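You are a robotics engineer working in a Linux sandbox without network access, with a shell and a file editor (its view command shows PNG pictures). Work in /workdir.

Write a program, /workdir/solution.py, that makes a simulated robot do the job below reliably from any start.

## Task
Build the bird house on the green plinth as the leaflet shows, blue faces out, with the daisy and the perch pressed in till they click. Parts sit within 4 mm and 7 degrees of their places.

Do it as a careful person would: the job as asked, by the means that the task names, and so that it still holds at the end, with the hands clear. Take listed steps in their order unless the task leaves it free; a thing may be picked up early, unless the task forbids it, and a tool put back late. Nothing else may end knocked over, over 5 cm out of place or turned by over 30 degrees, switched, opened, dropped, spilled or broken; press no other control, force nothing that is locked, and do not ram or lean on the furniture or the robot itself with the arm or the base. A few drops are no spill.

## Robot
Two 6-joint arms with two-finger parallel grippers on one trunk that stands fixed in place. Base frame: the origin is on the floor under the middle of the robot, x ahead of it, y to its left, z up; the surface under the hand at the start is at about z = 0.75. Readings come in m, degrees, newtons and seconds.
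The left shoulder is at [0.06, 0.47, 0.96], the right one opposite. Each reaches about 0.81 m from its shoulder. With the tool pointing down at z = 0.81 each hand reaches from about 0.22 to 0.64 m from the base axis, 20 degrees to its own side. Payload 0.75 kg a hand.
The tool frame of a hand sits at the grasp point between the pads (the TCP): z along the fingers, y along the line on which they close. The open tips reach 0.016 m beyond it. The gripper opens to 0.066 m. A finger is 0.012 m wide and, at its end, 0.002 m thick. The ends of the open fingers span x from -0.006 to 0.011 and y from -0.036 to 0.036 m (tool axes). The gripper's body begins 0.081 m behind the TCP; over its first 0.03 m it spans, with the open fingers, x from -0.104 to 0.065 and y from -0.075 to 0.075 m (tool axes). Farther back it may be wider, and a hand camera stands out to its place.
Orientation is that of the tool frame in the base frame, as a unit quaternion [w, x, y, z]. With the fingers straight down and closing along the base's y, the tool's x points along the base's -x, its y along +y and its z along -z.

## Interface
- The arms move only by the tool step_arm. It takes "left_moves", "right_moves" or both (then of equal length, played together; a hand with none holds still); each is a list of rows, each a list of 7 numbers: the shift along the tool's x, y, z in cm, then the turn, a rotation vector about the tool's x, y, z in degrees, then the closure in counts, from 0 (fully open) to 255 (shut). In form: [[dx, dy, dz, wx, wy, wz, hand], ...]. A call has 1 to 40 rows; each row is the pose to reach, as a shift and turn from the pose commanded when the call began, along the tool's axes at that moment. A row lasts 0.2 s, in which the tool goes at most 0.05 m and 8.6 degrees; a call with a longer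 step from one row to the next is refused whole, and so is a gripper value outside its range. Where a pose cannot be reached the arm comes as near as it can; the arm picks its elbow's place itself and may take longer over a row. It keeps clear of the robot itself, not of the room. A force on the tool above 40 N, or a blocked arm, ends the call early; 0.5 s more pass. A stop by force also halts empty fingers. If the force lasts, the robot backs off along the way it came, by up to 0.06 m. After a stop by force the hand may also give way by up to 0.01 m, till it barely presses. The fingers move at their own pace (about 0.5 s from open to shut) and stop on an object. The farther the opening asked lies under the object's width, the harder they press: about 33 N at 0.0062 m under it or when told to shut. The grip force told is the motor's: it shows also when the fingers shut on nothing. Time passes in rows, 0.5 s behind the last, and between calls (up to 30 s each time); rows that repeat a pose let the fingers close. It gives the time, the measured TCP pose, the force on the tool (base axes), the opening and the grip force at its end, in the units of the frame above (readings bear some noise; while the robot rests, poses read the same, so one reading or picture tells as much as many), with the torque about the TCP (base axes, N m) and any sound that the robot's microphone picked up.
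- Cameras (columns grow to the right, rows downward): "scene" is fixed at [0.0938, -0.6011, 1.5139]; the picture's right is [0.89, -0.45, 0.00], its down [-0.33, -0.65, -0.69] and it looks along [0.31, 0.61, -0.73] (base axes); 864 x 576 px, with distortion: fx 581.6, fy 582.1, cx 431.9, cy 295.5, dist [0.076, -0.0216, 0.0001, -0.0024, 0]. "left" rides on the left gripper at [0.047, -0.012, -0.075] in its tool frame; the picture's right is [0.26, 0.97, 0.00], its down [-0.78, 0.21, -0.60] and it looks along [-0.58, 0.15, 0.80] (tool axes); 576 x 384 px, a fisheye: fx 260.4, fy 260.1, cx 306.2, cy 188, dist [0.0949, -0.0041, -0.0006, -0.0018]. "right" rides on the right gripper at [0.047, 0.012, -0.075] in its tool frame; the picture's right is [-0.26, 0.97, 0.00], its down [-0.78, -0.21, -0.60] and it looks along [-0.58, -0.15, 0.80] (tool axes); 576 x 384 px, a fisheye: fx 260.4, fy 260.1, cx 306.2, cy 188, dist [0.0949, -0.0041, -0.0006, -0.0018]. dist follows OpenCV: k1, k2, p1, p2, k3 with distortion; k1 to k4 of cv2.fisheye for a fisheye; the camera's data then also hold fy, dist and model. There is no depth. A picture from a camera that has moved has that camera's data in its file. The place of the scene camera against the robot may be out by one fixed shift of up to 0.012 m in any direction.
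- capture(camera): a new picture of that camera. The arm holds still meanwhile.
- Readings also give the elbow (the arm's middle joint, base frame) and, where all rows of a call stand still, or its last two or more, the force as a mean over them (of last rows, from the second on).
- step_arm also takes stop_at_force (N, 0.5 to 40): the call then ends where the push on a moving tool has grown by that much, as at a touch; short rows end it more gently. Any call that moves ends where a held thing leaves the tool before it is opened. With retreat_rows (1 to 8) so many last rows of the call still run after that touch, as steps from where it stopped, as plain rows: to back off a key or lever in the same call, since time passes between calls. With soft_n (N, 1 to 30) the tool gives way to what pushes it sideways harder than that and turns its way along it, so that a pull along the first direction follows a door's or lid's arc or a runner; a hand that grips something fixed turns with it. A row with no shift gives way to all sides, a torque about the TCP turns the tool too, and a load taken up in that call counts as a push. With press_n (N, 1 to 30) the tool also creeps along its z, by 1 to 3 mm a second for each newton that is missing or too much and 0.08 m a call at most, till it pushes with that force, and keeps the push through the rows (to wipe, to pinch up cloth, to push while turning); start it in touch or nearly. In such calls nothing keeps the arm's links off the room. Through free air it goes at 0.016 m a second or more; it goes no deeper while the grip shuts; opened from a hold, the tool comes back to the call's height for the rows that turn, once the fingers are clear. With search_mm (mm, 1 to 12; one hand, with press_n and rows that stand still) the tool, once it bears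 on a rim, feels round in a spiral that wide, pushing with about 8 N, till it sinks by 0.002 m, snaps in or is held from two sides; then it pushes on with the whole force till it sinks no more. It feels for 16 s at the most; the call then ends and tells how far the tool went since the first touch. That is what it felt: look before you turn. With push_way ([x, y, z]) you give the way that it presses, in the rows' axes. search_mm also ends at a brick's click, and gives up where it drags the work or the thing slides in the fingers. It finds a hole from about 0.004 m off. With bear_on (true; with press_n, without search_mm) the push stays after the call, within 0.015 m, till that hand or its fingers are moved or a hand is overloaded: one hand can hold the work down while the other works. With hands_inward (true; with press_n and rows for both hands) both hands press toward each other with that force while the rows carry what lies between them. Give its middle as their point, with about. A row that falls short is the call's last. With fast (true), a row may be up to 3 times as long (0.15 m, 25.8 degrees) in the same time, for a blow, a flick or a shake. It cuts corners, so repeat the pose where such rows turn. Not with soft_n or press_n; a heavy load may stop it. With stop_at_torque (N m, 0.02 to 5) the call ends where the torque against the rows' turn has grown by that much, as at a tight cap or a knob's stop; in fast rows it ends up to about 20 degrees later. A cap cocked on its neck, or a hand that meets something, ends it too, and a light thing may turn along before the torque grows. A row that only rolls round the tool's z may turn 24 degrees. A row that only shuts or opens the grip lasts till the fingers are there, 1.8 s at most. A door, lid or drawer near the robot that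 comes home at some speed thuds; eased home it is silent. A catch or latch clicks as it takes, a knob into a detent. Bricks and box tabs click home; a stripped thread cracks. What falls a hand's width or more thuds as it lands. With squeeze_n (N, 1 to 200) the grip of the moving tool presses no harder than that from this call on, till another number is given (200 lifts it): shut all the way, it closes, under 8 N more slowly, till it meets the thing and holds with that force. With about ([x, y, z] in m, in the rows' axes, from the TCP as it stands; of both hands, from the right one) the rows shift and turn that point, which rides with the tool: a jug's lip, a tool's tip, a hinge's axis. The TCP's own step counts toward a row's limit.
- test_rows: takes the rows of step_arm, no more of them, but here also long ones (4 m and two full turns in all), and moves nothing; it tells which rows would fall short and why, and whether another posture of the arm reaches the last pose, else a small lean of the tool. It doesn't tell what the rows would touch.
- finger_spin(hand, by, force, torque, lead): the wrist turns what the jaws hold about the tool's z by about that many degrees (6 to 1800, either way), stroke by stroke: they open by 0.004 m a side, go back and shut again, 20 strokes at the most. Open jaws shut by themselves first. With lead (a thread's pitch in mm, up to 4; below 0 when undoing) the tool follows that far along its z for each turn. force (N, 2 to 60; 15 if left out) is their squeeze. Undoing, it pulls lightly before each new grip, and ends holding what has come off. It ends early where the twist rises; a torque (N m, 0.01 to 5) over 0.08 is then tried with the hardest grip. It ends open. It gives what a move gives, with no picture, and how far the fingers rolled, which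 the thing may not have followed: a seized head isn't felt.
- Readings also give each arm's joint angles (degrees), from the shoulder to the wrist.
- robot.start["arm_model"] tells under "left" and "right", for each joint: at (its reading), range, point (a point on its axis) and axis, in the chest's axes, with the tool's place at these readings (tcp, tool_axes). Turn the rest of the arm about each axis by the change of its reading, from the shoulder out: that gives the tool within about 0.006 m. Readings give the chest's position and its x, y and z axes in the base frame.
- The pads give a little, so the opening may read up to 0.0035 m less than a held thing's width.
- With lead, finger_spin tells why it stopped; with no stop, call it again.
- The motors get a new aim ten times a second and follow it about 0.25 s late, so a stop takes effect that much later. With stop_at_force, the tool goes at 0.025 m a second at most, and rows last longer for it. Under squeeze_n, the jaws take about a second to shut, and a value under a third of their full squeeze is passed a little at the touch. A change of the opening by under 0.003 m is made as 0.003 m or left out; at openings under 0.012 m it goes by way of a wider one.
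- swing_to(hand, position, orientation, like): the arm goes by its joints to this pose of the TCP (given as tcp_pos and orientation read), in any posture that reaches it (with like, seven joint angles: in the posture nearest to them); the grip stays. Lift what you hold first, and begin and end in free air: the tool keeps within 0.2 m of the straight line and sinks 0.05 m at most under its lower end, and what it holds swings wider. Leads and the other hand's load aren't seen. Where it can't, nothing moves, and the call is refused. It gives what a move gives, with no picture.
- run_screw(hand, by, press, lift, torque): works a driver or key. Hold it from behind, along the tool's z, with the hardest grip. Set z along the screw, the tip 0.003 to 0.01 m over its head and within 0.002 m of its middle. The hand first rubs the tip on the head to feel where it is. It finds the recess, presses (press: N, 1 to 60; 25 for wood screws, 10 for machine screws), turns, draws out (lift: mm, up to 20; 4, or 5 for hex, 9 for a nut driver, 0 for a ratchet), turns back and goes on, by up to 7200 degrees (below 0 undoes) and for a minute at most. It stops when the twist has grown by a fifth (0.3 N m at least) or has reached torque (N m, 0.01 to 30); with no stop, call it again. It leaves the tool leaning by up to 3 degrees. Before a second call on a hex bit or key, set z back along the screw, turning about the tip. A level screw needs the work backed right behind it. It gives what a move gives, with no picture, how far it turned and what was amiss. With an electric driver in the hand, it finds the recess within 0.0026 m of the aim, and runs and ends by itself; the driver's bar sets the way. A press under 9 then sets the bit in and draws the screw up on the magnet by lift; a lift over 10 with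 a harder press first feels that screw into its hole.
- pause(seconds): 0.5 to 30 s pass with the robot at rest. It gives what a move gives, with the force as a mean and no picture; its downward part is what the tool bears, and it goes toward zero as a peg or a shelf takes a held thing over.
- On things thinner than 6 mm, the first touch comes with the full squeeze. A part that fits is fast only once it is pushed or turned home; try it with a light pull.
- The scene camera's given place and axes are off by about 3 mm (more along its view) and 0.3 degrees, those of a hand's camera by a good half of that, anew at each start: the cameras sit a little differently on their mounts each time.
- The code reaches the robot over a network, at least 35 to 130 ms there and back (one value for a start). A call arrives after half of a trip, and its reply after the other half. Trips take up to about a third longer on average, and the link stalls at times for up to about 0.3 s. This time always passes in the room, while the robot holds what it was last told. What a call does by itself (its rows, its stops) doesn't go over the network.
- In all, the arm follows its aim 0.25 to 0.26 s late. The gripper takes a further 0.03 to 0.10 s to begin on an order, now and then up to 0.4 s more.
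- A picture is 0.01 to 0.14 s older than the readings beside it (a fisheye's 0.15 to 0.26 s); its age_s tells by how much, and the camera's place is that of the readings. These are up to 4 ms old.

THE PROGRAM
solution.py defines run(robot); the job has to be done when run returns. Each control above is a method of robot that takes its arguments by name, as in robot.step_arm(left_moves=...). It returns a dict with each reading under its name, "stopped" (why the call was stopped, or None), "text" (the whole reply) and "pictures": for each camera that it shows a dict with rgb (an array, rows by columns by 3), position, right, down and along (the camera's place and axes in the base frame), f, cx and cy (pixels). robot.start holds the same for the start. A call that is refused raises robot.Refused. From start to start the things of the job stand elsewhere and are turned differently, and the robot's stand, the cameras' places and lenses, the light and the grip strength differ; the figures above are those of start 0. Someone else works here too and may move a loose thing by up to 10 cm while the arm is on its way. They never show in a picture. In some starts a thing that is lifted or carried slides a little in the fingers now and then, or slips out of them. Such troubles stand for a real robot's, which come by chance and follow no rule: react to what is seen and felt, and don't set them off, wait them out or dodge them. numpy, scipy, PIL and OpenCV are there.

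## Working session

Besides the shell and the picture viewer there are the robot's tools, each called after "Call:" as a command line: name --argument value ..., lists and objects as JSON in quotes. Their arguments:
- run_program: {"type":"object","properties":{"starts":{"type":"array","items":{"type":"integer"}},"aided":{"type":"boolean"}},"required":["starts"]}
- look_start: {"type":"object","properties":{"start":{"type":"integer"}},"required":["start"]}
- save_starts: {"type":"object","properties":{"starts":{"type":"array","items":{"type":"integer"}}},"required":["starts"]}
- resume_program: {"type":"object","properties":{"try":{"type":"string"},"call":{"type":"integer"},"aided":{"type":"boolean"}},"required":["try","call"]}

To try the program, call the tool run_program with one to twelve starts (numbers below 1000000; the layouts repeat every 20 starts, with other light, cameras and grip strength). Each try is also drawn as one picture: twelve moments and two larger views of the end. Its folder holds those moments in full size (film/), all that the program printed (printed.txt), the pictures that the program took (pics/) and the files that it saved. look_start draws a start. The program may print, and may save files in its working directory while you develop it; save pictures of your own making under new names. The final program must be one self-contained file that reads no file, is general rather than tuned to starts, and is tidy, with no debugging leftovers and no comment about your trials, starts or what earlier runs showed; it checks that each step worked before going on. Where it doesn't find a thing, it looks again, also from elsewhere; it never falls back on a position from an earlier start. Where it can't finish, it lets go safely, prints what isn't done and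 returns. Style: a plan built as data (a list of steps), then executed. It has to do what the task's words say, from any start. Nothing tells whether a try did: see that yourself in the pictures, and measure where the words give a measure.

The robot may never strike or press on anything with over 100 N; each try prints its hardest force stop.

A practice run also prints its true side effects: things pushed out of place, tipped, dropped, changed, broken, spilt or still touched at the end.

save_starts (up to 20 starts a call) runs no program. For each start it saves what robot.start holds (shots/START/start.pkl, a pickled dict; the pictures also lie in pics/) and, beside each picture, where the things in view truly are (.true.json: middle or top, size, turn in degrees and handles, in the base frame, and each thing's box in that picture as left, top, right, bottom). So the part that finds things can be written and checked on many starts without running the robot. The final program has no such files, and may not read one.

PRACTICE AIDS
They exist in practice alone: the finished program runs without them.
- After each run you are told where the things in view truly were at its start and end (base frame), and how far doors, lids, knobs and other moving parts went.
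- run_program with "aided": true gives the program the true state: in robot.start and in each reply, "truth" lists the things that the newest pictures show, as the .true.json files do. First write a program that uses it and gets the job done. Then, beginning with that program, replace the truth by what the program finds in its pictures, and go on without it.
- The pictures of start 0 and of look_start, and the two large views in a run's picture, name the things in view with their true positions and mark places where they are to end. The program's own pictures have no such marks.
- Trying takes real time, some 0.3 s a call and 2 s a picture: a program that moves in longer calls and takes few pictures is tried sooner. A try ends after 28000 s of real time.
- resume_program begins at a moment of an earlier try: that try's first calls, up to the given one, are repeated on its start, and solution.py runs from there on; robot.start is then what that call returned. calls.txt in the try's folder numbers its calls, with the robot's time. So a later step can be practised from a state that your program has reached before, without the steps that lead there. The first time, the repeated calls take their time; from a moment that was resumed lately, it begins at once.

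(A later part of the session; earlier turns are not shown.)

```bash
cd /workdir; cat dev/vis.py dev/shapes0.py
```

```text
import numpy as np, cv2
from kin import *
from scipy.spatial import ConvexHull
I4=np.eye(4)
def move(T,P): return P@T[:3,:3].T+T[:3,3]
def rect_(x0,x1,y0,y1): return np.array([[x0,y0],[x1,y0],[x1,y1],[x0,y1]],float)
def sq(x,y,w,h): return rect_(x-w/2,x+w/2,y-h/2,y+h/2)
def circle(x,y,r,n=24): a=np.arange(n)*2*np.pi/n; return np.c_[x+r*np.cos(a),y+r*np.sin(a)]
UPRIGHT=pose(rx(np.pi/2))   # outline (x,z), extrusion toward -y
class Shape:
    def __init__(s,hulls=True): s.E=[]; s.H=[]; s.hulls=hulls
    def edge(s,F,a,b,n1,n2,kind):
        R=F[:3,:3]; s.E.append((R@a+F[:3,3],R@b+F[:3,3],R@n1,R@n2,kind))
    def prism(s,out,z0,z1,F=I4,smooth=False,solid=True,sides=None):
        out=np.array(out,float); n=len(out); Z=np.array([0,0,1.])
        t=np.roll(out,-1,0)-out; N=np.c_[t[:,1],-t[:,0],np.zeros(n)]; N/=np.linalg.norm(N,axis=1)[:,None]
        for i in range(n):
            a,b=out[i],out[(i+1)%n]
            s.edge(F,np.r_[a,z1],np.r_[b,z1],Z,N[i],0); s.edge(F,np.r_[a,z0],np.r_[b,z0],-Z,N[i],0)
            if np.cross(N[i-1],N[i])[2]>0: s.edge(F,np.r_[a,z0],np.r_[a,z1],N[i-1],N[i],1 if smooth else 0)
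        if solid: s.block(out,z0,z1,F)
    def block(s,out,z0,z1,F=I4):
        if not s.hulls: return
        out=np.array(out,float); P=move(F,np.r_[np.c_[out,np.full(len(out),z0)],np.c_[out,np.full(len(out),z1)]])
        s.H.append(np.unique(ConvexHull(P).equations.round(6),axis=0))
    def lathe(s,prof,F=I4,n=20):
        a=(np.arange(n)+0.5)*2*np.pi/n; b=np.arange(n)*2*np.pi/n
        def nrm(k,j): dr,dz=np.subtract(prof[k+1],prof[k]); v=np.array([dz*np.cos(a[j]),dz*np.sin(a[j]),-dr]); return v/np.linalg.norm(v)
        def pt(k,j): return np.array([prof[k][0]*np.cos(b[j%n]),prof[k][0]*np.sin(b[j%n]),prof[k][1]])
        for k in range(len(prof)-1):
            for j in range(n):
                if abs(prof[k+1][1]-prof[k][1])>1e-9: s.edge(F,pt(k,j),pt(k+1,j),nrm(k,j-1),nrm(k,j),1)
                if k and nrm(k-1,j)@(pt(k+1,j)+pt(k+1,j+1)-pt(k,j)-pt(k,j+1))<0: s.edge(F,pt(k,j),pt(k,j+1),nrm(k-1,j),nrm(k,j),1)
            if s.hulls and abs(prof[k+1][1]-prof[k][1])>1e-9:
                s.H.append(np.unique(ConvexHull(move(F,np.array([pt(i,j) for i in (k,k+1) for j in range(0,n,2)]))).equations.round(6),axis=0))
    def rim(s,out,z,F=I4,up=1):
        n=np.array([0,0,1.*up])
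        for a,b in zip(out,np.roll(out,-1,0)): s.edge(F,np.r_[a,z],np.r_[b,z],n,n,2)
    def stripe(s,a,b,z,F=I4):
        n=np.array([0,0,1.]); s.edge(F,np.r_[a,z],np.r_[b,z],n,n,3)
    def done(s):
        s.A,s.B,s.N1,s.N2,s.K=[np.array(x) for x in zip(*s.E)]; s.A=s.A*1e-3; s.B=s.B*1e-3
        s.H=[h*[1,1,1,1e-3] for h in s.H]; return s
class View:
    def __init__(s,p):
        s.p=p; s.rgb=p['rgb'].astype(np.float32); s.h,s.w=s.rgb.shape[:2]
        s.free=np.ones((s.h,s.w),np.uint8)
        if p['model']=='fisheye':
            dark=(cv2.GaussianBlur(s.rgb.max(2),(0,0),1)<85).astype(np.uint8)
            dark=cv2.morphologyEx(dark,cv2.MORPH_OPEN,np.ones((5,5))); n,l=cv2.connectedComponents(dark)
            keep=np.setdiff1d(np.r_[l[-1],l[:,0],l[100:,-1]],[0]); s.free=1-cv2.dilate(np.isin(l,keep).astype(np.uint8),np.ones((11,11)))
    def proj(s,Pc):
        p=s.p; x,y,z=Pc[...,0],Pc[...,1],Pc[...,2]; d=p['dist']
        if p['model']=='fisheye':
            r=np.hypot(x,y)+1e-12; t=np.minimum(np.arctan2(r,z),1.5); t2=t*t; k=t*(1+t2*(d[0]+t2*(d[1]+t2*(d[2]+t2*d[3]))))/r; u,v=x*k,y*k
        else:
            z=np.maximum(z,1e-3); a,b=x/z,y/z; r2=np.minimum(a*a+b*b,2); k=1+r2*(d[0]+r2*(d[1]+r2*d[4])); u=a*k+2*d[2]*a*b+d[3]*(r2+2*a*a); v=b*k+d[2]*(r2+2*b*b)+2*d[3]*a*b
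        return np.stack([u*p['f']+p['cx'],v*p['fy']+p['cy']],-1)
    def rays(s,uv):
        p=s.p; K=np.array([[p['f'],0,p['cx']],[0,p['fy'],p['cy']],[0,0,1]]); uv=np.array(uv,float).reshape(-1,1,2)
        xy=(cv2.fisheye.undistortPoints if p['model']=='fisheye' else cv2.undistortPoints)(uv,K,np.array(p['dist'],float))[:,0]
        v=np.c_[xy,np.ones(len(xy))]; return v/np.linalg.norm(v,axis=1)[:,None]
    def usable(s,uv,m=3):
        u,v=np.round(uv).astype(int).T; ok=(u>=m)&(u<s.w-m)&(v>=m)&(v<s.h-m)
        ok[ok]=s.free[v[ok],u[ok]]>0; return ok
def hidden(Pc,others,eps=3e-4):
    # Pc in the camera frame; others: (shape, pose in camera)
    out=np.zeros(len(Pc),bool)
    for sh,M in others:
        Mi=inv(M); o=Mi[:3,3]; d=Pc@Mi[:3,:3].T
        for h in sh.H:
            a=h[:,:3]@o+h[:,3]+eps; b=d@h[:,:3].T
            with np.errstate(all='ignore'): t=-a/b
            out|=np.maximum(np.where(b<0,t,0).max(1),0)<np.where(b>=0,t,1).min(1).clip(None,1)
    return out
def samples(v,sh,M,others,gap=4):
    c=inv(M)[:3,3]; mid=(sh.A+sh.B)/2; ray=c-mid; ray/=np.linalg.norm(ray,axis=1)[:,None]
    f1=(sh.N1*ray).sum(1); f2=(sh.N2*ray).sum(1)
    sil=(f1>0)!=(f2>0); crease=np.minimum(f1,f2)>0.12
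    e=np.nonzero(sil|(crease&(sh.K!=1)))[0]
    L=np.linalg.norm(v.proj(move(M,sh.A[e]))-v.proj(move(M,sh.B[e])),axis=1).clip(0,600)
    n=np.where(L>1,np.maximum(1,L//gap),0).astype(int); idx=np.repeat(e,n); fr=(np.arange(n.sum())-np.repeat(np.cumsum(n)-n,n)+0.5)/np.repeat(n,n)
    P=sh.A[idx]+(sh.B[idx]-sh.A[idx])*fr[:,None]; Pc=move(M,P); uv=v.proj(Pc)
    ok=v.usable(uv)&(Pc[:,2]>0.01); ok[ok]=~hidden(Pc[ok],others)
    idx,fr,P,Pc,uv=idx[ok],fr[ok],P[ok],Pc[ok],uv[ok]
    t=v.proj(move(M,P+(sh.B[idx]-sh.A[idx])*1e-3))-uv; t/=np.linalg.norm(t,axis=1)[:,None]+1e-12
    return dict(idx=idx,fr=fr,P=P,uv=uv,n=np.c_[t[:,1],-t[:,0]],K=sh.K[idx],sil=sil[idx])
CW=np.array([[0.333,0.333,0.333],[0.9,-0.9,0],[0.45,0.45,-0.9]],np.float32)
def profiles(v,uv,n,R,st=0.5):
    o=np.arange(-R-1.5,R+1.51,st); t=np.c_[-n[:,1],n[:,0]]; acc=0
    for k in (-1.3,0,1.3):
        g=((uv+k*t)[:,None]+o[None,:,None]*n[:,None]).astype(np.float32)
        acc=acc+cv2.remap(v.rgb,g[...,0],g[...,1],cv2.INTER_LINEAR,borderMode=cv2.BORDER_REPLICATE)
    return o,acc/3
def measure(v,S,R):
    if len(S['uv'])==0: return np.zeros(0),np.zeros(0)
    o,pr=profiles(v,S['uv'],S['n'],R); c=pr@CW.T
    g=np.linalg.norm(c[:,4:]+c[:,3:-1]-c[:,1:-3]-c[:,:-4],axis=2)/2
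    ln=(c[:,:-6,0]+c[:,6:,0]-2*c[:,3:-3,0]).clip(0); ln=np.pad(ln,((0,0),(1,1)),'edge')
    g=np.where((S['K']==3)[:,None],ln,g); o=o[2:-2]
    pk=(g[:,1:-1]>g[:,:-2])&(g[:,1:-1]>=g[:,2:])&(g[:,1:-1]>5)
    sc=np.where(pk,np.minimum(g[:,1:-1],25)*np.exp(-0.5*(o[1:-1]/(0.7*R))**2),0); j=sc.argmax(1)+1; i=np.arange(len(j))
    a,b,cc=g[i,j-1],g[i,j],g[i,j+1]; off=o[j]+0.5*0.5*(a-cc)/np.minimum(a-2*b+cc,-1e-6)
    w=np.where(sc.max(1)>0,np.minimum(b/20,1),0); return np.where(w>0,off,0),w
def draw(v,sets,sc=2):
    im=cv2.resize(v.p['rgb'][...,::-1].copy(),None,fx=sc,fy=sc,interpolation=cv2.INTER_CUBIC)
    for uv,col in sets:
        for u in uv: cv2.circle(im,tuple(np.round(((u+0.5)*sc-0.5)*8).astype(int).tolist()),5,col,-1,cv2.LINE_AA,3)
    return im
from vis import *
PAR=dict(hole=23.5,hx=50,hy0=-35,hy1=65,slx=56,sly=-72,slw=61,slh=7.5,
 PW=190,PD=170,PH=26,a=11,th=3,ww=43,gw=8,gd=5.5,st=25.8,eave=95,dz=72,dr=14,pz=26,pr=4,
 bt=6,r1x=-80,r1y=0,r1w=110,r1h=172,r1z=31,r2x=72.5,r2y=0,r2w=107,r2h=122,r2z=31,
 rw=78,rl=70,rz0=4,rt=6,rh=80,bw=15,bl=152,bz=78,
 fx=100,fy=32,fw=78,fh=86,kx=120,ky=-66,kw=28,kz=22,kr=4.5,
 pw=12,pp=16,ps=50,rail0=24,rail1=38,rail2=44,
 dR=18.5,dp=7.5,di=10,dt=11,ds=13,
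 ph=8,pp_=3.5,pl=6,pc=7.5,pct=3,psr=5.5)
def shapes(p,H=True):
    S={}; g=type('G',(),p)
    s=S['plinth']=Shape(H); s.prism(sq(0,0,g.PW,g.PD),26-g.PH,26)
    for k in (-1,1):
        for y in (g.hy0,g.hy1): s.rim(sq(k*g.hx,y,g.hole,g.hole),26)
        s.rim(sq(k*g.slx,g.sly,g.slw,g.slh),26)
    s=S['post']=Shape(H); w=g.gw/2; d=11-g.gd
    a=g.a; s.prism([(-a,-a),(a,-a),(a,-w),(d,-w),(d,w),(a,w),(a,a),(w,a),(w,d),(-w,d),(-w,a),(-a,a)],0,115,solid=False)
    for r in ((-11,d,-11,d),(-11,11,-11,-w),(-11,-w,-11,11),(w,11,w,11)): s.block(rect_(*r),0,115)
    s=S['wall']=Shape(H); s.prism([(-40,0),(40,0),(43,3),(43,92),(40,95),(-40,95),(-43,92),(-43,3)],-3,3,UPRIGHT)
    for k in (-1,-1/3,1/3,1): s.stripe((k*g.st,2),(k*g.st,93),3,UPRIGHT)
    for n in ('back','front'):
        s=S[n]=Shape(H); s.prism([(-43,0),(43,0),(43,g.eave),(61,g.eave),(0,156),(-61,g.eave),(-43,g.eave)],-3,3,UPRIGHT,solid=False)
        s.block(rect_(-43,43,0,100),-3,3,UPRIGHT); s.block([(61,g.eave),(0,156),(-61,g.eave)],-3,3,UPRIGHT)
        for k in (-1,1): s.stripe((k*g.st,2),(k*g.st,128),3,UPRIGHT)
        if n=='back':
            for k in (-1/3,1/3): s.stripe((k*g.st,2),(k*g.st,140),3,UPRIGHT)
    for k in (-1,1): s.rim(circle(0,g.dz,g.dr),3*k,UPRIGHT,k); s.rim(circle(0,g.pz,g.pr,12),3*k,UPRIGHT,k)
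    s=S['boardL']=Shape(H); s.prism(sq(0,0,300,210),0,g.bt); s.prism(sq(g.r1x,g.r1y,g.r1w,g.r1h),g.bt,g.r1z); s.prism(sq(g.r2x,g.r2y,g.r2w,g.r2h),g.bt,g.r2z)
    s=S['boardR']=Shape(H); s.prism(sq(0,0,300,210),0,9); s.prism(sq(g.fx,g.fy,g.fw,g.fh),9,23); s.prism(sq(g.kx,g.ky,g.kw,g.kw),9,g.kz); s.rim(circle(g.kx,g.ky,g.kr,12),g.kz)
    s=S['roof']=Shape(H); t=g.rt/2**.5
    s.prism([(g.rw-t,g.rz0-t),(g.rw,g.rz0),(0,g.rh),(0,g.rh-2*t)],-g.rl,g.rl,UPRIGHT); s.prism([(-g.rw,g.rz0),(t-g.rw,g.rz0-t),(0,g.rh-2*t),(0,g.rh)],-g.rl,g.rl,UPRIGHT)
    s.prism(rect_(-g.bw/2,g.bw/2,g.bz,100),-g.bl/2,g.bl/2,UPRIGHT)
    s=S['fence']=Shape(H)
    out=[(-30,0),(30,0)]
    for i in (3,2,1,0):
        x=(i-1.5)*g.pp; out+=[(x+g.pw/2,g.ps),(x,58),(x-g.pw/2,g.ps)]
        if i: out+=[(x-g.pw/2,g.rail2),(x-g.pp+g.pw/2,g.rail2)]
        if i: s.rim(rect_(x-g.pp+g.pw/2,x-g.pw/2,g.rail0,g.rail1),3,UPRIGHT); s.rim(rect_(x-g.pp+g.pw/2,x-g.pw/2,g.rail0,g.rail1),-3,UPRIGHT,-1)
        s.block([(x-g.pw/2,0),(x+g.pw/2,0),(x+g.pw/2,g.ps),(x,58),(x-g.pw/2,g.ps)],-3,3,UPRIGHT)
    s.prism(out,-3,3,UPRIGHT,solid=False); s.block(rect_(-30,30,0,g.rail0),-3,3,UPRIGHT)
    s=S['daisy']=Shape(H); out=[]
    for i in range(8):
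        a=i*np.pi/4
        for b in np.linspace(-80,80,7)*D: out.append((g.dR*np.cos(a)+g.dp*np.cos(a+b),g.dR*np.sin(a)+g.dp*np.sin(a+b)))
        s.block(circle(g.dR*np.cos(a),g.dR*np.sin(a),g.dp,8),17-g.dt,17)
    s.prism(out,17-g.dt,17,smooth=True,solid=False); s.block(circle(0,0,g.dR,8),17-g.dt,17); s.rim(circle(0,0,g.di),17)
    s=S['peg']=Shape(H); z=49-g.ph
    s.lathe([(0,0),(g.pp_,0),(g.pp_,g.pl),(g.pc,g.pl),(g.pc,g.pl+g.pct),(g.psr,g.pl+g.pct)]+[(g.psr,z-g.ph*0.73)]+[(g.ph*np.cos(a*D),z+g.ph*np.sin(a*D)) for a in (-25,0,25,50,72,90)])
    return {k:s.done() for k,s in S.items()}
```

```bash
cd /workdir; cat tmp/lay.py tmp/mk.py tmp/ba0.py tmp/ba1.py tmp/err.py; python tmp/lay.py | head -150; ls src; cat solution.py
```

```text
import cv2, numpy as np, json
for i in range(20):
    T={}
    c=json.load(open(f'shots/{i}/pics/000_scene.json'))
    print(i,c['position'],c['along'],c['f'])
    for cam in ('scene','left','right'):
        for t in json.load(open(f'shots/{i}/pics/000_{cam}.true.json'))['things']:
            T[(t['name'],tuple(t['centre']))]=t
    print('   ',' | '.join(f"{t['name'].split()[0][:3]}{t['name'].split()[-1][:4]} {t['centre'][0]:.3f},{t['centre'][1]:.3f},{t['centre'][2]:.3f} {t.get('yaw','-')}/{t.get('tilt','-')}" for k,t in T.items()))
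#!/usr/bin/env python3
# montage: mk.py out cols scale files...
import sys, cv2, numpy as np, os
out,cols,sc=sys.argv[1],int(sys.argv[2]),float(sys.argv[3])
ims=[]
for f in sys.argv[4:]:
    crop=None
    if '@' in f: f,c=f.split('@'); crop=list(map(int,c.split(',')))
    im=cv2.imread(f)
    if crop: im=im[crop[1]:crop[3],crop[0]:crop[2]]
    im=cv2.resize(im,None,fx=sc,fy=sc,interpolation=cv2.INTER_CUBIC if sc>1 else cv2.INTER_AREA)
    cv2.putText(im,os.path.basename(f)[:-4],(3,14),0,0.5,(0,0,255),1)
    ims.append(im)
H=max(i.shape[0] for i in ims); W=max(i.shape[1] for i in ims)
ims=[cv2.copyMakeBorder(i,0,H-i.shape[0],0,W-i.shape[1],0) for i in ims]
while len(ims)%cols: ims.append(np.zeros_like(ims[0]))
cv2.imwrite(out,np.vstack([np.hstack(ims[j:j+cols]) for j in range(0,len(ims),cols)]))
import sys; sys.path.insert(0,'dev')
from base import *; from shapes0 import *
S=shapes(PAR); L=load('runs/003_start0')
def P(x,y,z,yaw): return pose(rz(yaw*D),[x,y,z])
B=[('plinth',P(.429,.044,.75,-77)),('boardL',P(.423,.336,.75,-84)),('boardR',P(.432,-.233,.75,-90)),
 ('post',P(.388,.292,.763,-84)),('post',P(.467,.3,.763,6)),('post',P(.394,.227,.763,-84)),('post',P(.474,.236,.763,-174)),
 ('wall',P(.343,.408,.763,-84)),('wall',P(.391,.413,.763,-84)),('front',P(.438,.418,.763,-84)@pose(rx(-3*D))),('back',P(.486,.423,.763,-84)@pose(rx(-1*D))),
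 ('fence',P(.438,-.333,.763,-90)),('fence',P(.491,-.333,.763,-90)),('roof',P(.452,-.173,.759,-90)),('daisy',P(.364,-.285,.759,-90)),
 ('peg',P(.351,-.373,.767,79)@pose(rx(90*D))@pose(p=[0,0,-.0245]))]
V=[]
for n,kw,r in L:
    if n=='step_arm': last=r
    if n=='capture' and kw['camera']!='scene':
        p=r['pictures'][kw['camera']]; V.append(dict(p=p,arm=kw['camera'],C0=campose(p),q=q6(last[kw['camera']+'_joint angles'])))
def allsamples(v,C,gap=4):
    Ms=[inv(C)@T for n,T in B]; oth=[(S[n],M) for (n,T),M in zip(B,Ms) if np.linalg.norm(M[:3,3])<0.45]
    return [samples(v,S[n],M,oth,gap) if np.linalg.norm(M[:3,3])<0.42 else None for (n,T),M in zip(B,Ms)]
if __name__=='__main__':
  from scipy.optimize import least_squares
  for i,d in enumerate(V):
    v=View(d['p']); C=d['C0']; c=cv2.GaussianBlur(v.rgb@CW.T,(0,0),1.5); gx=cv2.Sobel(c,-1,1,0); gy=cv2.Sobel(c,-1,0,1)
    G=np.array([np.minimum(np.linalg.norm(gx*np.cos(a)+gy*np.sin(a),axis=2),60)*v.free for a in np.arange(8)*np.pi/8]); G=G-0.6*G.mean(0)
    for rng,st in ((7,0.7),(1,0.25)):
        SS=allsamples(v,C,8); Pc=np.concatenate([move(inv(C)@T,s['P'][s['K']!=3]) for (n,T),s in zip(B,SS) if s]); nn=np.concatenate([s['n'][s['K']!=3] for s in SS if s]); k=np.round(np.arctan2(nn[:,1],nn[:,0])/(np.pi/8)).astype(int)%8
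        piv=-np.array([0,0,0.12]); a=np.arange(-rng,rng+.01,st)*D; best=(-1e9,)
        for z in a[::2]:
            W=np.array([[x,y,z] for x in a for y in a]); Rs=Rot.from_rotvec(W).as_matrix()
            uv=np.round(v.proj(np.einsum('kij,ni->knj',Rs,Pc-piv)+piv)).astype(int); sc=G[k,uv[...,1].clip(0,383),uv[...,0].clip(0,575)].sum(1); j=sc.argmax()
            if sc[j]>best[0]: best=(sc[j],Rs[j])
        C=C@pose(p=piv)@pose(best[1])@pose(p=-piv)
    for R in (8,6,4,3):
        SS=allsamples(v,C); Pw=[];U=[];N=[];Wt=[]
        for (n,T),s in zip(B,SS):
            if s is None: continue
            o,w=measure(v,s,R); Pw.append(move(T,s['P'])); U.append(s['uv']+o[:,None]*s['n']); N.append(s['n']); Wt.append(w*(0.3 if 'board' in n else 1))
        Pw,U,N,Wt=map(np.concatenate,(Pw,U,N,Wt))
        f=lambda x:((v.proj(move(inv(C@pose(expR(x[3:]),x[:3])),Pw))-U)*N).sum(1)*Wt
        x=least_squares(f,np.zeros(6),loss='cauchy',f_scale=R/5,x_scale=[1,1,1,5,5,5]).x; C=C@pose(expR(x[3:]),x[:3])
    d['C']=C; print(i,d['arm'],((C[:3,3]-d['C0'][:3,3])*1e3).round(1),(logR(C[:3,:3]@d['C0'][:3,:3].T)/D).round(2),(np.abs(f(x))[Wt>0]<1).mean().round(2))
    cv2.imwrite(f'tmp/o{i:02d}.jpg',draw(v,[(s['uv'],(0,0,255)) for s in allsamples(v,C) if s]))
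  pickle.dump((V,B),open('tmp/V.pkl','wb'))
import sys; sys.path.insert(0,'dev')
from base import *; from shapes0 import *
V,B=pickle.load(open('tmp/V.pkl','rb')); B=[list(b) for b in B]; B0=[T.copy() for n,T in B]
del V[22]
par=dict(PAR); keys=list(par); views=[View(d['p']) for d in V]
def tw(x): return pose(expR(x[3:]),x[:3])
def allsamples(v,C,S,gap=4):
    Ms=[inv(C)@T for n,T in B]; oth=[(S[n],M) for (n,T),M in zip(B,Ms) if np.linalg.norm(M[:3,3])<0.45]
    return [samples(v,S[n],M,oth,gap) if np.linalg.norm(M[:3,3])<0.36 else None for (n,T),M in zip(B,Ms)]
nv,nb,nk=len(V),len(B),len(keys); N=6*nv+6*nb+nk
for R in (7,7,6,5,4,4,3,3,2.5,2.5,2):
    S=shapes(par); dS=[shapes({**par,k:par[k]+0.01},False) for k in keys]
    H=np.zeros((N,N)); b=np.zeros(N); res={}
    for i,(d,v) in enumerate(zip(V,views)):
        for j,((n,T),s) in enumerate(zip(B,allsamples(v,d['C'],S))):
            if s is None or len(s['uv'])<3: continue
            o,w=measure(v,s,R); M=inv(d['C'])@T; Pc=move(M,s['P'])
            g=np.stack([((v.proj(Pc+e*1e-5)-s['uv'])*s['n']).sum(1)/1e-5 for e in np.eye(3)],1); gb=g@M[:3,:3]
            J=np.zeros((len(o),N)); J[:,6*i:6*i+6]=-np.c_[g,np.cross(Pc,g)]; J[:,6*(nv+j):6*(nv+j)+6]=np.c_[gb,np.cross(s['P'],gb)]
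            for k,SS in enumerate(dS):
                sh=SS[n]
                if len(sh.A)==len(S[n].A): J[:,6*(nv+nb)+k]=((sh.A[s['idx']]*(1-s['fr'][:,None])+sh.B[s['idx']]*s['fr'][:,None]-s['P'])*gb).sum(1)/0.01
            W=w/(1+(o/(R/4))**2)*(0.3 if 'board' in n else 1); H+=J.T@(J*W[:,None]); b+=J.T@(W*o); res.setdefault(n,[]).extend(o[w>0])
    for j in range(nb):
        E=inv(B[j][1])@B0[j]; e=np.r_[E[:3,3],logR(E[:3,:3])]; flat=B[j][0] in('plinth','boardL','boardR','roof','daisy')
        I=1/np.array([2e-4,2e-4,2e-5 if flat else 2e-4,1e-4 if flat else 0.01,1e-4 if flat else 0.01,0.003])**2; k=6*(nv+j); H[k:k+6,k:k+6]+=np.diag(I); b[k:k+6]+=I*e
    for k,key in enumerate(keys): H[N-nk+k,N-nk+k]+=0.1; b[N-nk+k]+=0.1*(PAR[key]-par[key])
    x=np.linalg.solve(H+1e-6*np.eye(N),b)*1.3
    for i,d in enumerate(V): d['C']=d['C']@tw(x[6*i:6*i+6])
    for j in range(nb): B[j][1]=B[j][1]@tw(x[6*(nv+j):6*(nv+j)+6])
    for k,key in enumerate(keys): par[key]+=x[N-nk+k]
print({n:round(np.median(np.abs(r)),2) for n,r in res.items()})
print(' '.join(f'{k}={v:.2f}' for k,v in par.items()))
S=shapes(par)
for n,T in B: M=inv(B[1][1] if n in('post','wall','front','back') else B[2][1] if n in('fence','roof','daisy','peg') else I4)@T; print(n,(M[:3,3]*1e3).round(1),(logR(M[:3,:3])/D).round(1))
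for i,(d,v) in enumerate(zip(V,views)): cv2.imwrite(f'tmp/o{i:02d}.jpg',draw(v,[(s['uv'],(0,0,255)) for s in allsamples(v,d['C'],S) if s],3))
pickle.dump((V,B,par),open('tmp/V1.pkl','wb'))
import sys; sys.path.insert(0,'dev')
from base import *
from scipy.optimize import least_squares
V,B,par=pickle.load(open('tmp/V1.pkl','rb'))
for arm in ('left','right'):
    k=Kin(arm); Ds=[d for d in V if d['arm']==arm]
    X=np.median([inv(k.fk(d['q']))@d['C0'] for d in Ds],0); u,_,v=np.linalg.svd(X[:3,:3]); X[:3,:3]=u@v
    for d in Ds:
        q=k.ik(d['C0']@inv(X)); qt=k.ik(d['C']@inv(X)); d['q']=q
        T,ax,pt=k.frames(q); ms=[(0.8,(pt[1]+pt[2])/2,2),(0.8,(pt[2]+pt[3])/2,4),(0.9,pt[3]+T[:3,2]*0.09+T[:3,0]*-0.01,6)]
        d['tau']=np.array([sum(ax[j]@np.cross(c-pt[j],[0,0,-9.8*m]) for m,c,n in ms if j<n) for j in range(6)])
        print(arm[0],(q/D).round(0),((qt-q)/D).round(2),d['tau'].round(2))
    def res(x):
        r=[]
        for d in Ds:
            E=inv(d['C'])@k.fk(d['q']+x[:6]*D+x[6:12]*D*d['tau'])@X@pose(expR(x[15:18]*D),x[12:15]*1e-3); r+=[*E[:3,3]*1e3,*logR(E[:3,:3])/D*4]
        return np.r_[r,x[:12]*0.05,x[12:15]/3,x[15:]/0.3]
    s=least_squares(res,np.zeros(18),loss='soft_l1'); print(s.x.round(2)); print((res(s.x)[:-18].reshape(-1,6)/[1,1,1,4,4,4]).std(0).round(2))
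0 [0.0938, -0.6011, 1.5139] [0.3105, 0.6135, -0.7261] 581.6
    birplin 0.429,0.044,0.763 -77.0/0 | gropost 0.388,0.292,0.820 -84.0/0 | gropost 0.467,0.300,0.820 6.0/0 | gropost 0.394,0.227,0.820 -84.0/0 | gropost 0.474,0.236,0.820 -174.0/0 | sidwall 0.343,0.408,0.810 -84.0/90 | sidwall 0.391,0.413,0.810 -84.0/90 | drigabl 0.442,0.418,0.841 -84.0/87 | plagabl 0.487,0.423,0.841 -84.0/89 | picfenc 0.438,-0.333,0.792 -90.0/0 | picfenc 0.491,-0.333,0.792 -90.0/0 | pitroof 0.452,-0.173,0.809 -90.0/0 | dairing 0.364,-0.285,0.767 -90.0/0 | perpeg 0.351,-0.373,0.767 79.0/90 | parboar 0.432,-0.233,0.761 -90.0/0 | lealeaf 0.650,-0.190,0.883 -90.0/0
1 [-0.4375, -0.9023, 2.1647] [0.4593, 0.4596, -0.7601] 777.3
    birplin 0.430,-0.088,0.763 176.0/0 | gropost 0.363,0.161,0.820 -96.0/0 | gropost 0.443,0.153,0.820 -6.0/0 | gropost 0.357,0.097,0.820 -96.0/0 | gropost 0.436,0.088,0.820 174.0/0 | sidwall 0.344,0.284,0.810 -96.0/90 | sidwall 0.391,0.279,0.810 -96.0/90 | drigabl 0.443,0.274,0.841 -96.0/87 | plagabl 0.488,0.269,0.841 -96.0/89 | picfenc 0.415,-0.485,0.792 -91.0/0 | picfenc 0.468,-0.486,0.792 -91.0/0 | pitroof 0.446,-0.293,0.809 175.0/0 | dairing 0.315,-0.400,0.767 177.0/0 | perpeg 0.371,-0.448,0.767 -98.0/90 | parboar 0.412,-0.385,0.761 -91.0/0 | lealeaf 0.651,-0.335,0.883 -91.0/0
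2 [-0.0029, -0.6701, 1.5105] [0.3821, 0.6818, -0.6239] 680.2
    birplin 0.402,0.054,0.763 110.0/0 | gropost 0.368,0.310,0.820 -79.0/0 | gropost 0.447,0.325,0.820 11.0/0 | gropost 0.380,0.246,0.820 -79.0/0 | gropost 0.459,0.261,0.820 -169.0/0 | sidwall 0.314,0.422,0.810 -79.0/90 | sidwall 0.361,0.431,0.810 -79.0/90 | drigabl 0.412,0.440,0.841 -79.0/87 | plagabl 0.456,0.449,0.841 -79.0/89 | picfenc 0.420,-0.335,0.792 -90.0/0 | picfenc 0.473,-0.335,0.792 -90.0/0 | pitroof 0.435,-0.175,0.809 -90.0/0 | dairing 0.347,-0.287,0.767 -90.0/0 | perpeg 0.530,-0.392,0.758 141.0/90 | parboar 0.415,-0.235,0.761 -90.0/0 | lealeaf 0.649,-0.184,0.883 -91.0/0
3 [0.0062, 0.6187, 1.7708] [0.3762, -0.5068, -0.7757] 732.3
    birplin 0.495,0.050,0.763 -90.0/0 | gropost 0.417,0.276,0.820 -87.0/0 | gropost 0.497,0.281,0.820 3.0/0 | gropost 0.421,0.211,0.820 -87.0/0 | gropost 0.501,0.216,0.820 -177.0/0 | sidwall 0.378,0.394,0.810 -87.0/90 | sidwall 0.426,0.397,0.810 -87.0/90 | drigabl 0.478,0.400,0.841 -87.0/87 | plagabl 0.523,0.403,0.841 -87.0/89 | picfenc 0.482,-0.338,0.792 -91.0/0 | picfenc 0.535,-0.339,0.792 -91.0/0 | pitroof 0.434,-0.167,0.809 -106.0/0 | dairing 0.439,-0.306,0.767 177.0/0 | perpeg 0.451,-0.359,0.767 3.0/90 | medleaf 0.605,0.650,0.752 -/- | parboar 0.479,-0.238,0.761 -91.0/0
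4 [0.0002, -0.1886, 1.8618] [0.3093, 0.1225, -0.943] 726.9
    birplin 0.395,-0.100,0.763 -90.0/0 | gropost 0.284,0.142,0.820 -92.0/0 | gropost 0.364,0.139,0.820 -2.0/0 | gropost 0.282,0.077,0.820 -92.0/0 | gropost 0.362,0.074,0.820 178.0/0 | sidwall 0.255,0.263,0.810 -92.0/90 | sidwall 0.303,0.261,0.810 -92.0/90 | drigabl 0.355,0.259,0.841 -92.0/87 | plagabl 0.401,0.258,0.841 -92.0/89 | picfenc 0.373,-0.479,0.792 -92.0/0 | picfenc 0.426,-0.481,0.792 -92.0/0 | pitroof 0.394,-0.319,0.809 -92.0/0 | dairing 0.302,-0.428,0.767 -92.0/0 | perpeg 0.471,-0.546,0.758 -51.0/90 | lealeaf 0.602,-0.322,0.883 -91.0/0 | parboar 0.372,-0.379,0.761 -92.0/0
5 [-0.1507, -0.8461, 1.7135] [0.3856, 0.6498, -0.655] 777.3
    birplin 0.406,0.062,0.763 -96.0/0 | gropost 0.368,0.321,0.820 -91.0/0 | gropost 0.448,0.320,0.820 -1.0/0 | gropost 0.367,0.256,0.820 -91.0/0 | gropost 0.447,0.255,0.820 179.0/0 | sidwall 0.337,0.441,0.810 -91.0/90 | sidwall 0.385,0.441,0.810 -91.0/90 | drigabl 0.437,0.440,0.841 -91.0/87 | plagabl 0.482,0.440,0.841 -91.0/89 | picfenc 0.418,-0.333,0.792 -86.0/0 | picfenc 0.471,-0.329,0.792 -86.0/0 | pitroof 0.421,-0.172,0.809 -86.0/0 | dairing 0.342,-0.291,0.767 -86.0/0 | perpeg 0.393,-0.387,0.764 -25.0/109 | parboar 0.406,-0.233,0.761 -86.0/0 | parboar 0.408,0.360,0.765 -91.0/0
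6 [0.0642, -0.8576, 1.1992] [0.4367, 0.8128, -0.3855] 777.3
    birplin 0.489,-0.010,0.763 -87.0/0 | gropost 0.418,0.231,0.820 -95.0/0 | gropost 0.498,0.224,0.820 -5.0/0 | gropost 0.412,0.166,0.820 -95.0/0 | gropost 0.492,0.159,0.820 175.0/0 | sidwall 0.398,0.354,0.810 -95.0/90 | sidwall 0.445,0.349,0.810 -95.0/90 | drigabl 0.497,0.344,0.841 -95.0/87 | plagabl 0.542,0.340,0.841 -95.0/89 | picfenc 0.468,-0.433,0.792 -94.0/0 | picfenc 0.521,-0.436,0.792 -94.0/0 | pitroof 0.492,-0.274,0.809 -94.0/0 | dairing 0.398,-0.380,0.767 -94.0/0 | perpeg 0.360,-0.298,0.763 -147.0/73 | parboar 0.462,0.267,0.765 -95.0/0 | parboar 0.469,-0.333,0.761 -94.0/0
7 [-0.0658, -0.7676, 1.8186] [0.3425, 0.6225, -0.7037] 777.3
    birplin 0.442,0.062,0.763 -88.0/0 | gropost 0.352,0.318,0.820 -89.0/0 | gropost 0.432,0.319,0.820 1.0/0 | gropost 0.352,0.253,0.820 -89.0/0 | gropost 0.432,0.254,0.820 -179.0/0 | sidwall 0.318,0.438,0.810 -89.0/90 | sidwall 0.366,0.438,0.810 -89.0/90 | drigabl 0.418,0.439,0.841 -89.0/87 | plagabl 0.464,0.439,0.841 -89.0/89 | picfenc 0.420,-0.323,0.792 -91.0/0 | picfenc 0.473,-0.324,0.792 -91.0/0 | pitroof 0.438,-0.163,0.809 -91.0/0 | dairing 0.348,-0.274,0.767 -91.0/0 | perpeg 0.507,-0.284,0.767 147.0/90 | parboar 0.417,-0.223,0.761 -91.0/0 | lealeaf 0.650,-0.190,0.883 -90.0/0
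8 [-0.2353, -0.6915, 1.8749] [0.4044, 0.4978, -0.7673] 777.3
    birplin 0.377,0.002,0.763 -93.0/0 | gropost 0.291,0.270,0.820 -94.0/0 | gropost 0.370,0.264,0.820 -4.0/0 | gropost 0.286,0.205,0.820 -94.0/0 | gropost 0.366,0.199,0.820 176.0/0 | sidwall 0.267,0.392,0.810 -94.0/90 | sidwall 0.315,0.388,0.810 -94.0/90 | drigabl 0.367,0.385,0.841 -94.0/87 | plagabl 0.412,0.381,0.841 -94.0/89 | picfenc 0.364,-0.372,0.792 -86.0/0 | picfenc 0.417,-0.368,0.792 -86.0/0 | pitroof 0.369,-0.211,0.809 -86.0/0 | dairing 0.288,-0.328,0.767 -86.0/0 | perpeg 0.294,-0.396,0.790 -86.0/0 | parboar 0.353,-0.272,0.761 -86.0/0 | lealeaf 0.597,-0.232,0.883 -86.0/0
9 [0.0654, 0.0757, 1.8165] [0.2845, -0.0289, -0.9582] 720.1
    birplin 0.423,0.058,0.763 -88.0/0 | gropost 0.350,0.297,0.820 -93.0/0 | gropost 0.430,0.293,0.820 -3.0/0 | gropost 0.347,0.232,0.820 -93.0/0 | gropost 0.427,0.228,0.820 177.0/0 | sidwall 0.323,0.419,0.810 -93.0/90 | sidwall 0.371,0.416,0.810 -93.0/90 | drigabl 0.423,0.414,0.841 -93.0/87 | plagabl 0.468,0.412,0.841 -93.0/89 | picfenc 0.434,-0.322,0.792 -91.0/0 | picfenc 0.486,-0.323,0.792 -91.0/0 | pitroof 0.451,-0.162,0.809 -91.0/0 | dairing 0.361,-0.273,0.767 -91.0/0 | perpeg 0.383,-0.318,0.767 27.0/90 | parboar 0.430,-0.222,0.761 -91.0/0 | parboar 0.392,0.335,0.765 -93.0/0
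10 [0.0829, -0.4605, 1.6859] [0.2621, 0.4408, -0.8585] 590.3
    birplin 0.404,0.037,0.763 -85.0/0 | gropost 0.364,0.295,0.820 -84.0/0 | gropost 0.443,0.304,0.820 6.0/0 | gropost 0.371,0.231,0.820 -84.0/0 | gropost 0.450,0.240,0.820 -174.0/0 | sidwall 0.318,0.411,0.810 -84.0/90 | sidwall 0.366,0.416,0.810 -84.0/90 | drigabl 0.418,0.422,0.841 -84.0/87 | plagabl 0.463,0.427,0.841 -84.0/89 | picfenc 0.420,-0.335,0.792 -90.0/0 | picfenc 0.473,-0.335,0.792 -90.0/0 | pitroof 0.435,-0.175,0.809 -90.0/0 | dairing 0.319,-0.392,0.765 78.0/28 | perpeg 0.386,-0.413,0.758 -97.0/90 | parboar 0.415,-0.235,0.761 -90.0/0 | parboar 0.399,0.340,0.765 -84.0/0
11 [-0.2075, -0.858, 1.695] [0.4391, 0.6244, -0.646] 777.3
    birplin 0.393,-0.009,0.763 -12.0/0 | gropost 0.354,0.250,0.820 -95.0/0 | gropost 0.434,0.243,0.820 -5.0/0 | gropost 0.349,0.185,0.820 -95.0/0 | gropost 0.429,0.178,0.820 175.0/0 | sidwall 0.332,0.372,0.810 -95.0/90 | sidwall 0.380,0.368,0.810 -95.0/90 | drigabl 0.432,0.364,0.841 -95.0/87 | plagabl 0.477,0.360,0.841 -95.0/89 | picfenc 0.420,-0.385,0.792 -90.0/0 | picfenc 0.473,-0.385,0.792 -90.0/0 | pitroof 0.435,-0.225,0.809 -90.0/0 | dairing 0.347,-0.337,0.767 -90.0/0 | perpeg 0.307,-0.267,0.764 -147.0/108 | parboar 0.415,-0.285,0.761 -90.0/0 | parboar 0.398,0.286,0.765 -95.0/0
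12 [-0.3438, -0.8442, 1.5775] [0.5457, 0.6393, -0.5418] 777.3
    birplin 0.437,0.018,0.763 -92.0/0 | gropost 0.349,0.255,0.820 -86.0/0 | gropost 0.429,0.260,0.820 4.0/0 | gropost 0.354,0.190,0.820 -86.0/0 | gropost 0.433,0.196,0.820 -176.0/0 | sidwall 0.308,0.372,0.810 -86.0/90 | sidwall 0.356,0.375,0.810 -86.0/90 | drigabl 0.408,0.379,0.841 -86.0/87 | plagabl 0.453,0.382,0.841 -86.0/89 | picfenc 0.396,-0.371,0.792 -96.0/0 | picfenc 0.449,-0.377,0.792 -96.0/0 | pitroof 0.429,-0.214,0.809 -96.0/0 | dairing 0.329,-0.315,0.767 -96.0/0 | perpeg 0.359,-0.401,0.767 -39.0/90 | parboar 0.386,0.297,0.765 -86.0/0 | parboar 0.402,-0.271,0.761 -96.0/0
13 [-0.2658, -0.4461, 1.4104] [0.6284, 0.5455, -0.5546] 749.4
    birplin 0.329,0.100,0.763 174.0/0 | gropost 0.321,0.373,0.820 -84.0/0 | gropost 0.401,0.382,0.820 6.0/0 | gropost 0.328,0.308,0.820 -84.0/0 | gropost 0.408,0.317,0.820 -174.0/0 | sidwall 0.276,0.489,0.810 -84.0/90 | sidwall 0.323,0.494,0.810 -84.0/90 | drigabl 0.375,0.500,0.841 -84.0/87 | plagabl 0.420,0.505,0.841 -84.0/89 | picfenc 0.361,-0.277,0.792 -86.0/0 | picfenc 0.414,-0.273,0.792 -86.0/0 | pitroof 0.366,-0.116,0.809 -86.0/0 | dairing 0.305,-0.251,0.767 -121.0/0 | perpeg 0.374,-0.220,0.767 10.0/90 | parboar 0.350,-0.177,0.761 -86.0/0 | lealeaf 0.584,-0.134,0.883 -88.0/0
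14 [-0.2767, 0.5556, 1.3844] [0.6413, -0.5902, -0.4904] 770.5
    birplin 0.392,-0.037,0.763 -94.0/0 | gropost 0.299,0.205,0.820 -84.0/0 | gropost 0.379,0.213,0.820 6.0/0 | gropost 0.305,0.141,0.820 -84.0/0 | gropost 0.385,0.148,0.820 -174.0/0 | sidwall 0.255,0.322,0.810 -84.0/90 | sidwall 0.303,0.326,0.810 -84.0/90 | drigabl 0.355,0.331,0.841 -84.0/87 | plagabl 0.400,0.336,0.841 -84.0/89 | picfenc 0.371,-0.423,0.792 -90.0/0 | picfenc 0.424,-0.422,0.792 -90.0/0 | pitroof 0.385,-0.263,0.809 -90.0/0 | dairing 0.268,-0.323,0.767 -4.0/0 | perpeg 0.282,-0.417,0.767 83.0/90 | parboar 0.335,0.249,0.765 -84.0/0 | parboar 0.365,-0.323,0.761 -90.0/0
15 [-0.0641, -0.7937, 1.8039] [0.2994, 0.6331, -0.7138] 777.3
    birplin 0.395,0.050,0.763 -90.0/0 | gropost 0.328,0.289,0.820 -76.0/0 | gropost 0.405,0.308,0.820 14.0/0 | gropost 0.343,0.226,0.820 -76.0/0 | gropost 0.421,0.245,0.820 -166.0/0 | sidwall 0.268,0.398,0.810 -76.0/90 | sidwall 0.314,0.409,0.810 -76.0/90 | drigabl 0.365,0.422,0.841 -76.0/87 | plagabl 0.409,0.433,0.841 -76.0/89 | picfenc 0.363,-0.321,0.792 -85.0/0 | picfenc 0.416,-0.316,0.792 -85.0/0 | pitroof 0.364,-0.160,0.809 -85.0/0 | dairing 0.286,-0.280,0.767 -85.0/0 | perpeg 0.294,-0.347,0.790 -85.0/0 | parboar 0.349,-0.222,0.761 -85.0/0 | parboar 0.357,0.338,0.765 -76.0/0
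16 [-0.2643, 0.5081, 1.4193] [0.614, -0.5578, -0.5584] 736.1
    birplin 0.372,-0.053,0.763 9.0/0 | gropost 0.292,0.200,0.820 -90.0/0 | gropost 0.372,0.201,0.820 0.0/0 | gropost 0.293,0.135,0.820 -90.0/0 | gropost 0.373,0.136,0.820 -180.0/0 | sidwall 0.259,0.320,0.810 -90.0/90 | sidwall 0.307,0.320,0.810 -90.0/90 | drigabl 0.359,0.320,0.841 -90.0/87 | plagabl 0.404,0.321,0.841 -90.0/89 | picfenc 0.346,-0.433,0.792 -90.0/0 | picfenc 0.399,-0.433,0.792 -90.0/0 | pitroof 0.360,-0.273,0.809 -90.0/0 | dairing 0.272,-0.386,0.767 -90.0/0 | perpeg 0.316,-0.439,0.767 82.0/90 | parboar 0.340,-0.333,0.761 -90.0/0 | lealeaf 0.600,-0.280,0.883 -91.0/0
17 [-0.0749, -0.8676, 1.8107] [0.2907, 0.6568, -0.6958] 777.3
    birplin 0.316,-0.023,0.763 -91.0/0 | gropost 0.301,0.253,0.820 -93.0/0 | gropost 0.380,0.248,0.820 -3.0/0 | gropost 0.297,0.188,0.820 -93.0/0 | gropost 0.377,0.184,0.820 177.0/0 | sidwall 0.274,0.374,0.810 -93.0/90 | sidwall 0.322,0.372,0.810 -93.0/90 | drigabl 0.374,0.369,0.841 -93.0/87 | plagabl 0.419,0.367,0.841 -93.0/89 | picfenc 0.370,-0.385,0.792 -90.0/0 | picfenc 0.423,-0.385,0.792 -90.0/0 | pitroof 0.385,-0.225,0.809 -90.0/0 | dairing 0.297,-0.337,0.767 -90.0/0 | perpeg 0.450,-0.393,0.767 175.0/90 | parboar 0.365,-0.285,0.761 -90.0/0 | lealeaf 0.589,-0.150,0.883 -90.0/0
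18 [0.0576, -0.6071, 1.6408] [0.3082, 0.47, -0.8271] 644.9
    birplin 0.348,-0.109,0.763 88.0/0 | gropost 0.395,0.134,0.820 -76.0/0 | gropost 0.473,0.153,0.820 14.0/0 | gropost 0.411,0.071,0.820 -76.0/0 | gropost 0.488,0.090,0.820 -166.0/0 | sidwall 0.335,0.243,0.810 -76.0/90 | sidwall 0.382,0.255,0.810 -76.0/90 | drigabl 0.432,0.267,0.841 -76.0/87 | plagabl 0.476,0.278,0.841 -76.0/89 | picfenc 0.402,-0.486,0.792 -92.0/0 | picfenc 0.455,-0.488,0.792 -92.0/0 | pitroof 0.422,-0.327,0.809 -92.0/0 | dairing 0.330,-0.436,0.767 -92.0/0 | perpeg 0.331,-0.504,0.790 -92.0/0 | lealeaf 0.631,-0.336,0.883 -91.0/0 | parboar 0.400,-0.386,0.761 -92.0/0
19 [0.1243, -0.6029, 1.4897] [0.2537, 0.6865, -0.6815] 538.3
    birplin 0.367,0.108,0.763 -94.0/0 | gropost 0.325,0.364,0.820 -77.0/0 | gropost 0.340,0.301,0.820 -77.0/0 | gropost 0.417,0.319,0.820 -167.0/0 | sidwall 0.266,0.474,0.810 -77.0/90 | sidwall 0.313,0.484,0.810 -77.0/90 | drigabl 0.364,0.496,0.841 -77.0/87 | plagabl 0.408,0.507,0.841 -77.0/89 | picfenc 0.359,-0.261,0.792 -90.0/0 | picfenc 0.412,-0.261,0.792 -90.0/0 | pitroof 0.374,-0.101,0.809 -90.0/0 | dairing 0.286,-0.213,0.767 -90.0/0 | perpeg 0.268,-0.293,0.767 24.0/90 | parboar 0.354,-0.161,0.761 -90.0/0 | lealeaf 0.607,-0.135,0.883 -89.0/0 | geltile 0.340,-0.400,0.751 -90.0/0
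import sys; sys.path.insert(0,'/workdir/dev')
from base import *
DQ={'left':np.array([1.62,-0.3,0.3,-3.08,-1.25,2.58])*D,'right':np.array([-0.3,0.45,-0.76,-0.1,1.5,2.7])*D}
def go(a,T,line=True,n=2):
    Tr=a.k.fk(a.k.ik(T)-DQ[a.name]); (a.line if line else a.joint)(Tr)
    for i in range(n):
        c=a.cmd.copy(); c[:3,3]+=Tr[:3,3]-a.T[:3,3]; a.line(c)
def grip(a,g):
    a.grip=g; a.rows([a.cmd],hold=4); print('width',a.r[a.name+'_width'],a.r[a.name+'_grip_force'])
def up(T,h): return pose(p=[0,0,h])@T
def run(robot):
    robot=Log(robot); V,B,par=pickle.load(open('/workdir/tmp/V1.pkl','rb'))
    L=Arm(robot,'left'); R=Arm(robot,'right')
    for a in (L,R):
        for g in (0,60,120,180,220,255):
            grip(a,g); robot.capture(camera=a.name)
        grip(a,0)
    def show(a,b,G,hold,c,views):
        go(a,hold,False,0); P=move(a.k.fk(a.q+DQ[a.name])@inv(G),np.array(c))
        for az,el,d in views:
            T=b.view(P,d,az,el,(0,-0.2))
            if T is None: print('no view',az,el); continue
            go(b,T,False,0); robot.capture(camera=b.name); print(b.r['stopped'],b.err())
        robot.capture(camera=a.name); robot.capture(camera='scene')
    move=lambda T,p:T[:3,:3]@p+T[:3,3]
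    def one(a,b,T,G,c,hold,views,op=0,lift=0.06,back=True):
        P=T@G; a.grip=op; go(a,up(P,0.1),False,0); go(a,up(P,0.03)); go(a,P); robot.capture(camera=a.name); grip(a,255); c0=a.cmd.copy(); robot.capture(camera=a.name)
        a.line(up(c0,0.15),step=0.01); c1=a.cmd.copy(); b0=b.cmd.copy()
        show(a,b,G,hold,c,views); b.joint(b0); a.joint(c1)
        a.line(up(c0,0.03),step=0.01); a.line(up(c0,0.002),step=0.004,stop_at_force=12); print('put',a.r['stopped'],a.err()); grip(a,op); a.line(up(c0,0.12))
    Gz=lambda z,yaw=0,t=0:pose(rz(yaw*D)@ry(t*D)@DOWN,[0,0,z])
    R.joint(pose(DOWN,[0.33,-0.3,1.05]))
    one(L,R,B[5][1],Gz(0.100,90),[0,0,0.005],pose(rz(60*D)@DOWN,[0.33,0.13,1.04]),[(250,10,0.14),(225,25,0.14)])
    one(L,R,B[9][1],Gz(0.135,0),[0,0,0.03],pose(rz(60*D)@DOWN,[0.33,0.16,1.08]),[(250,10,0.17),(225,25,0.17)],op=120)
    L.joint(pose(DOWN,[0.33,0.3,1.05]))
    one(R,L,B[14][1],Gz(0.022,90),[0,0,0.005],pose(rx(60*D)@rz(90*D)@DOWN,[0.36,-0.05,1.0]),[(110,20,0.13),(140,30,0.13)])
    one(R,L,B[11][1],Gz(0.052,0),[0,0,0.015],pose(rz(60*D)@DOWN,[0.33,-0.13,1.03]),[(110,10,0.14),(140,20,0.14)],op=120)
    one(R,L,B[13][1],Gz(0.098,90),[0,0,0.04],pose(rx(50*D)@rz(0*D)@DOWN,[0.36,-0.11,1.06]),[(110,15,0.22),(150,20,0.22)],op=60)
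```

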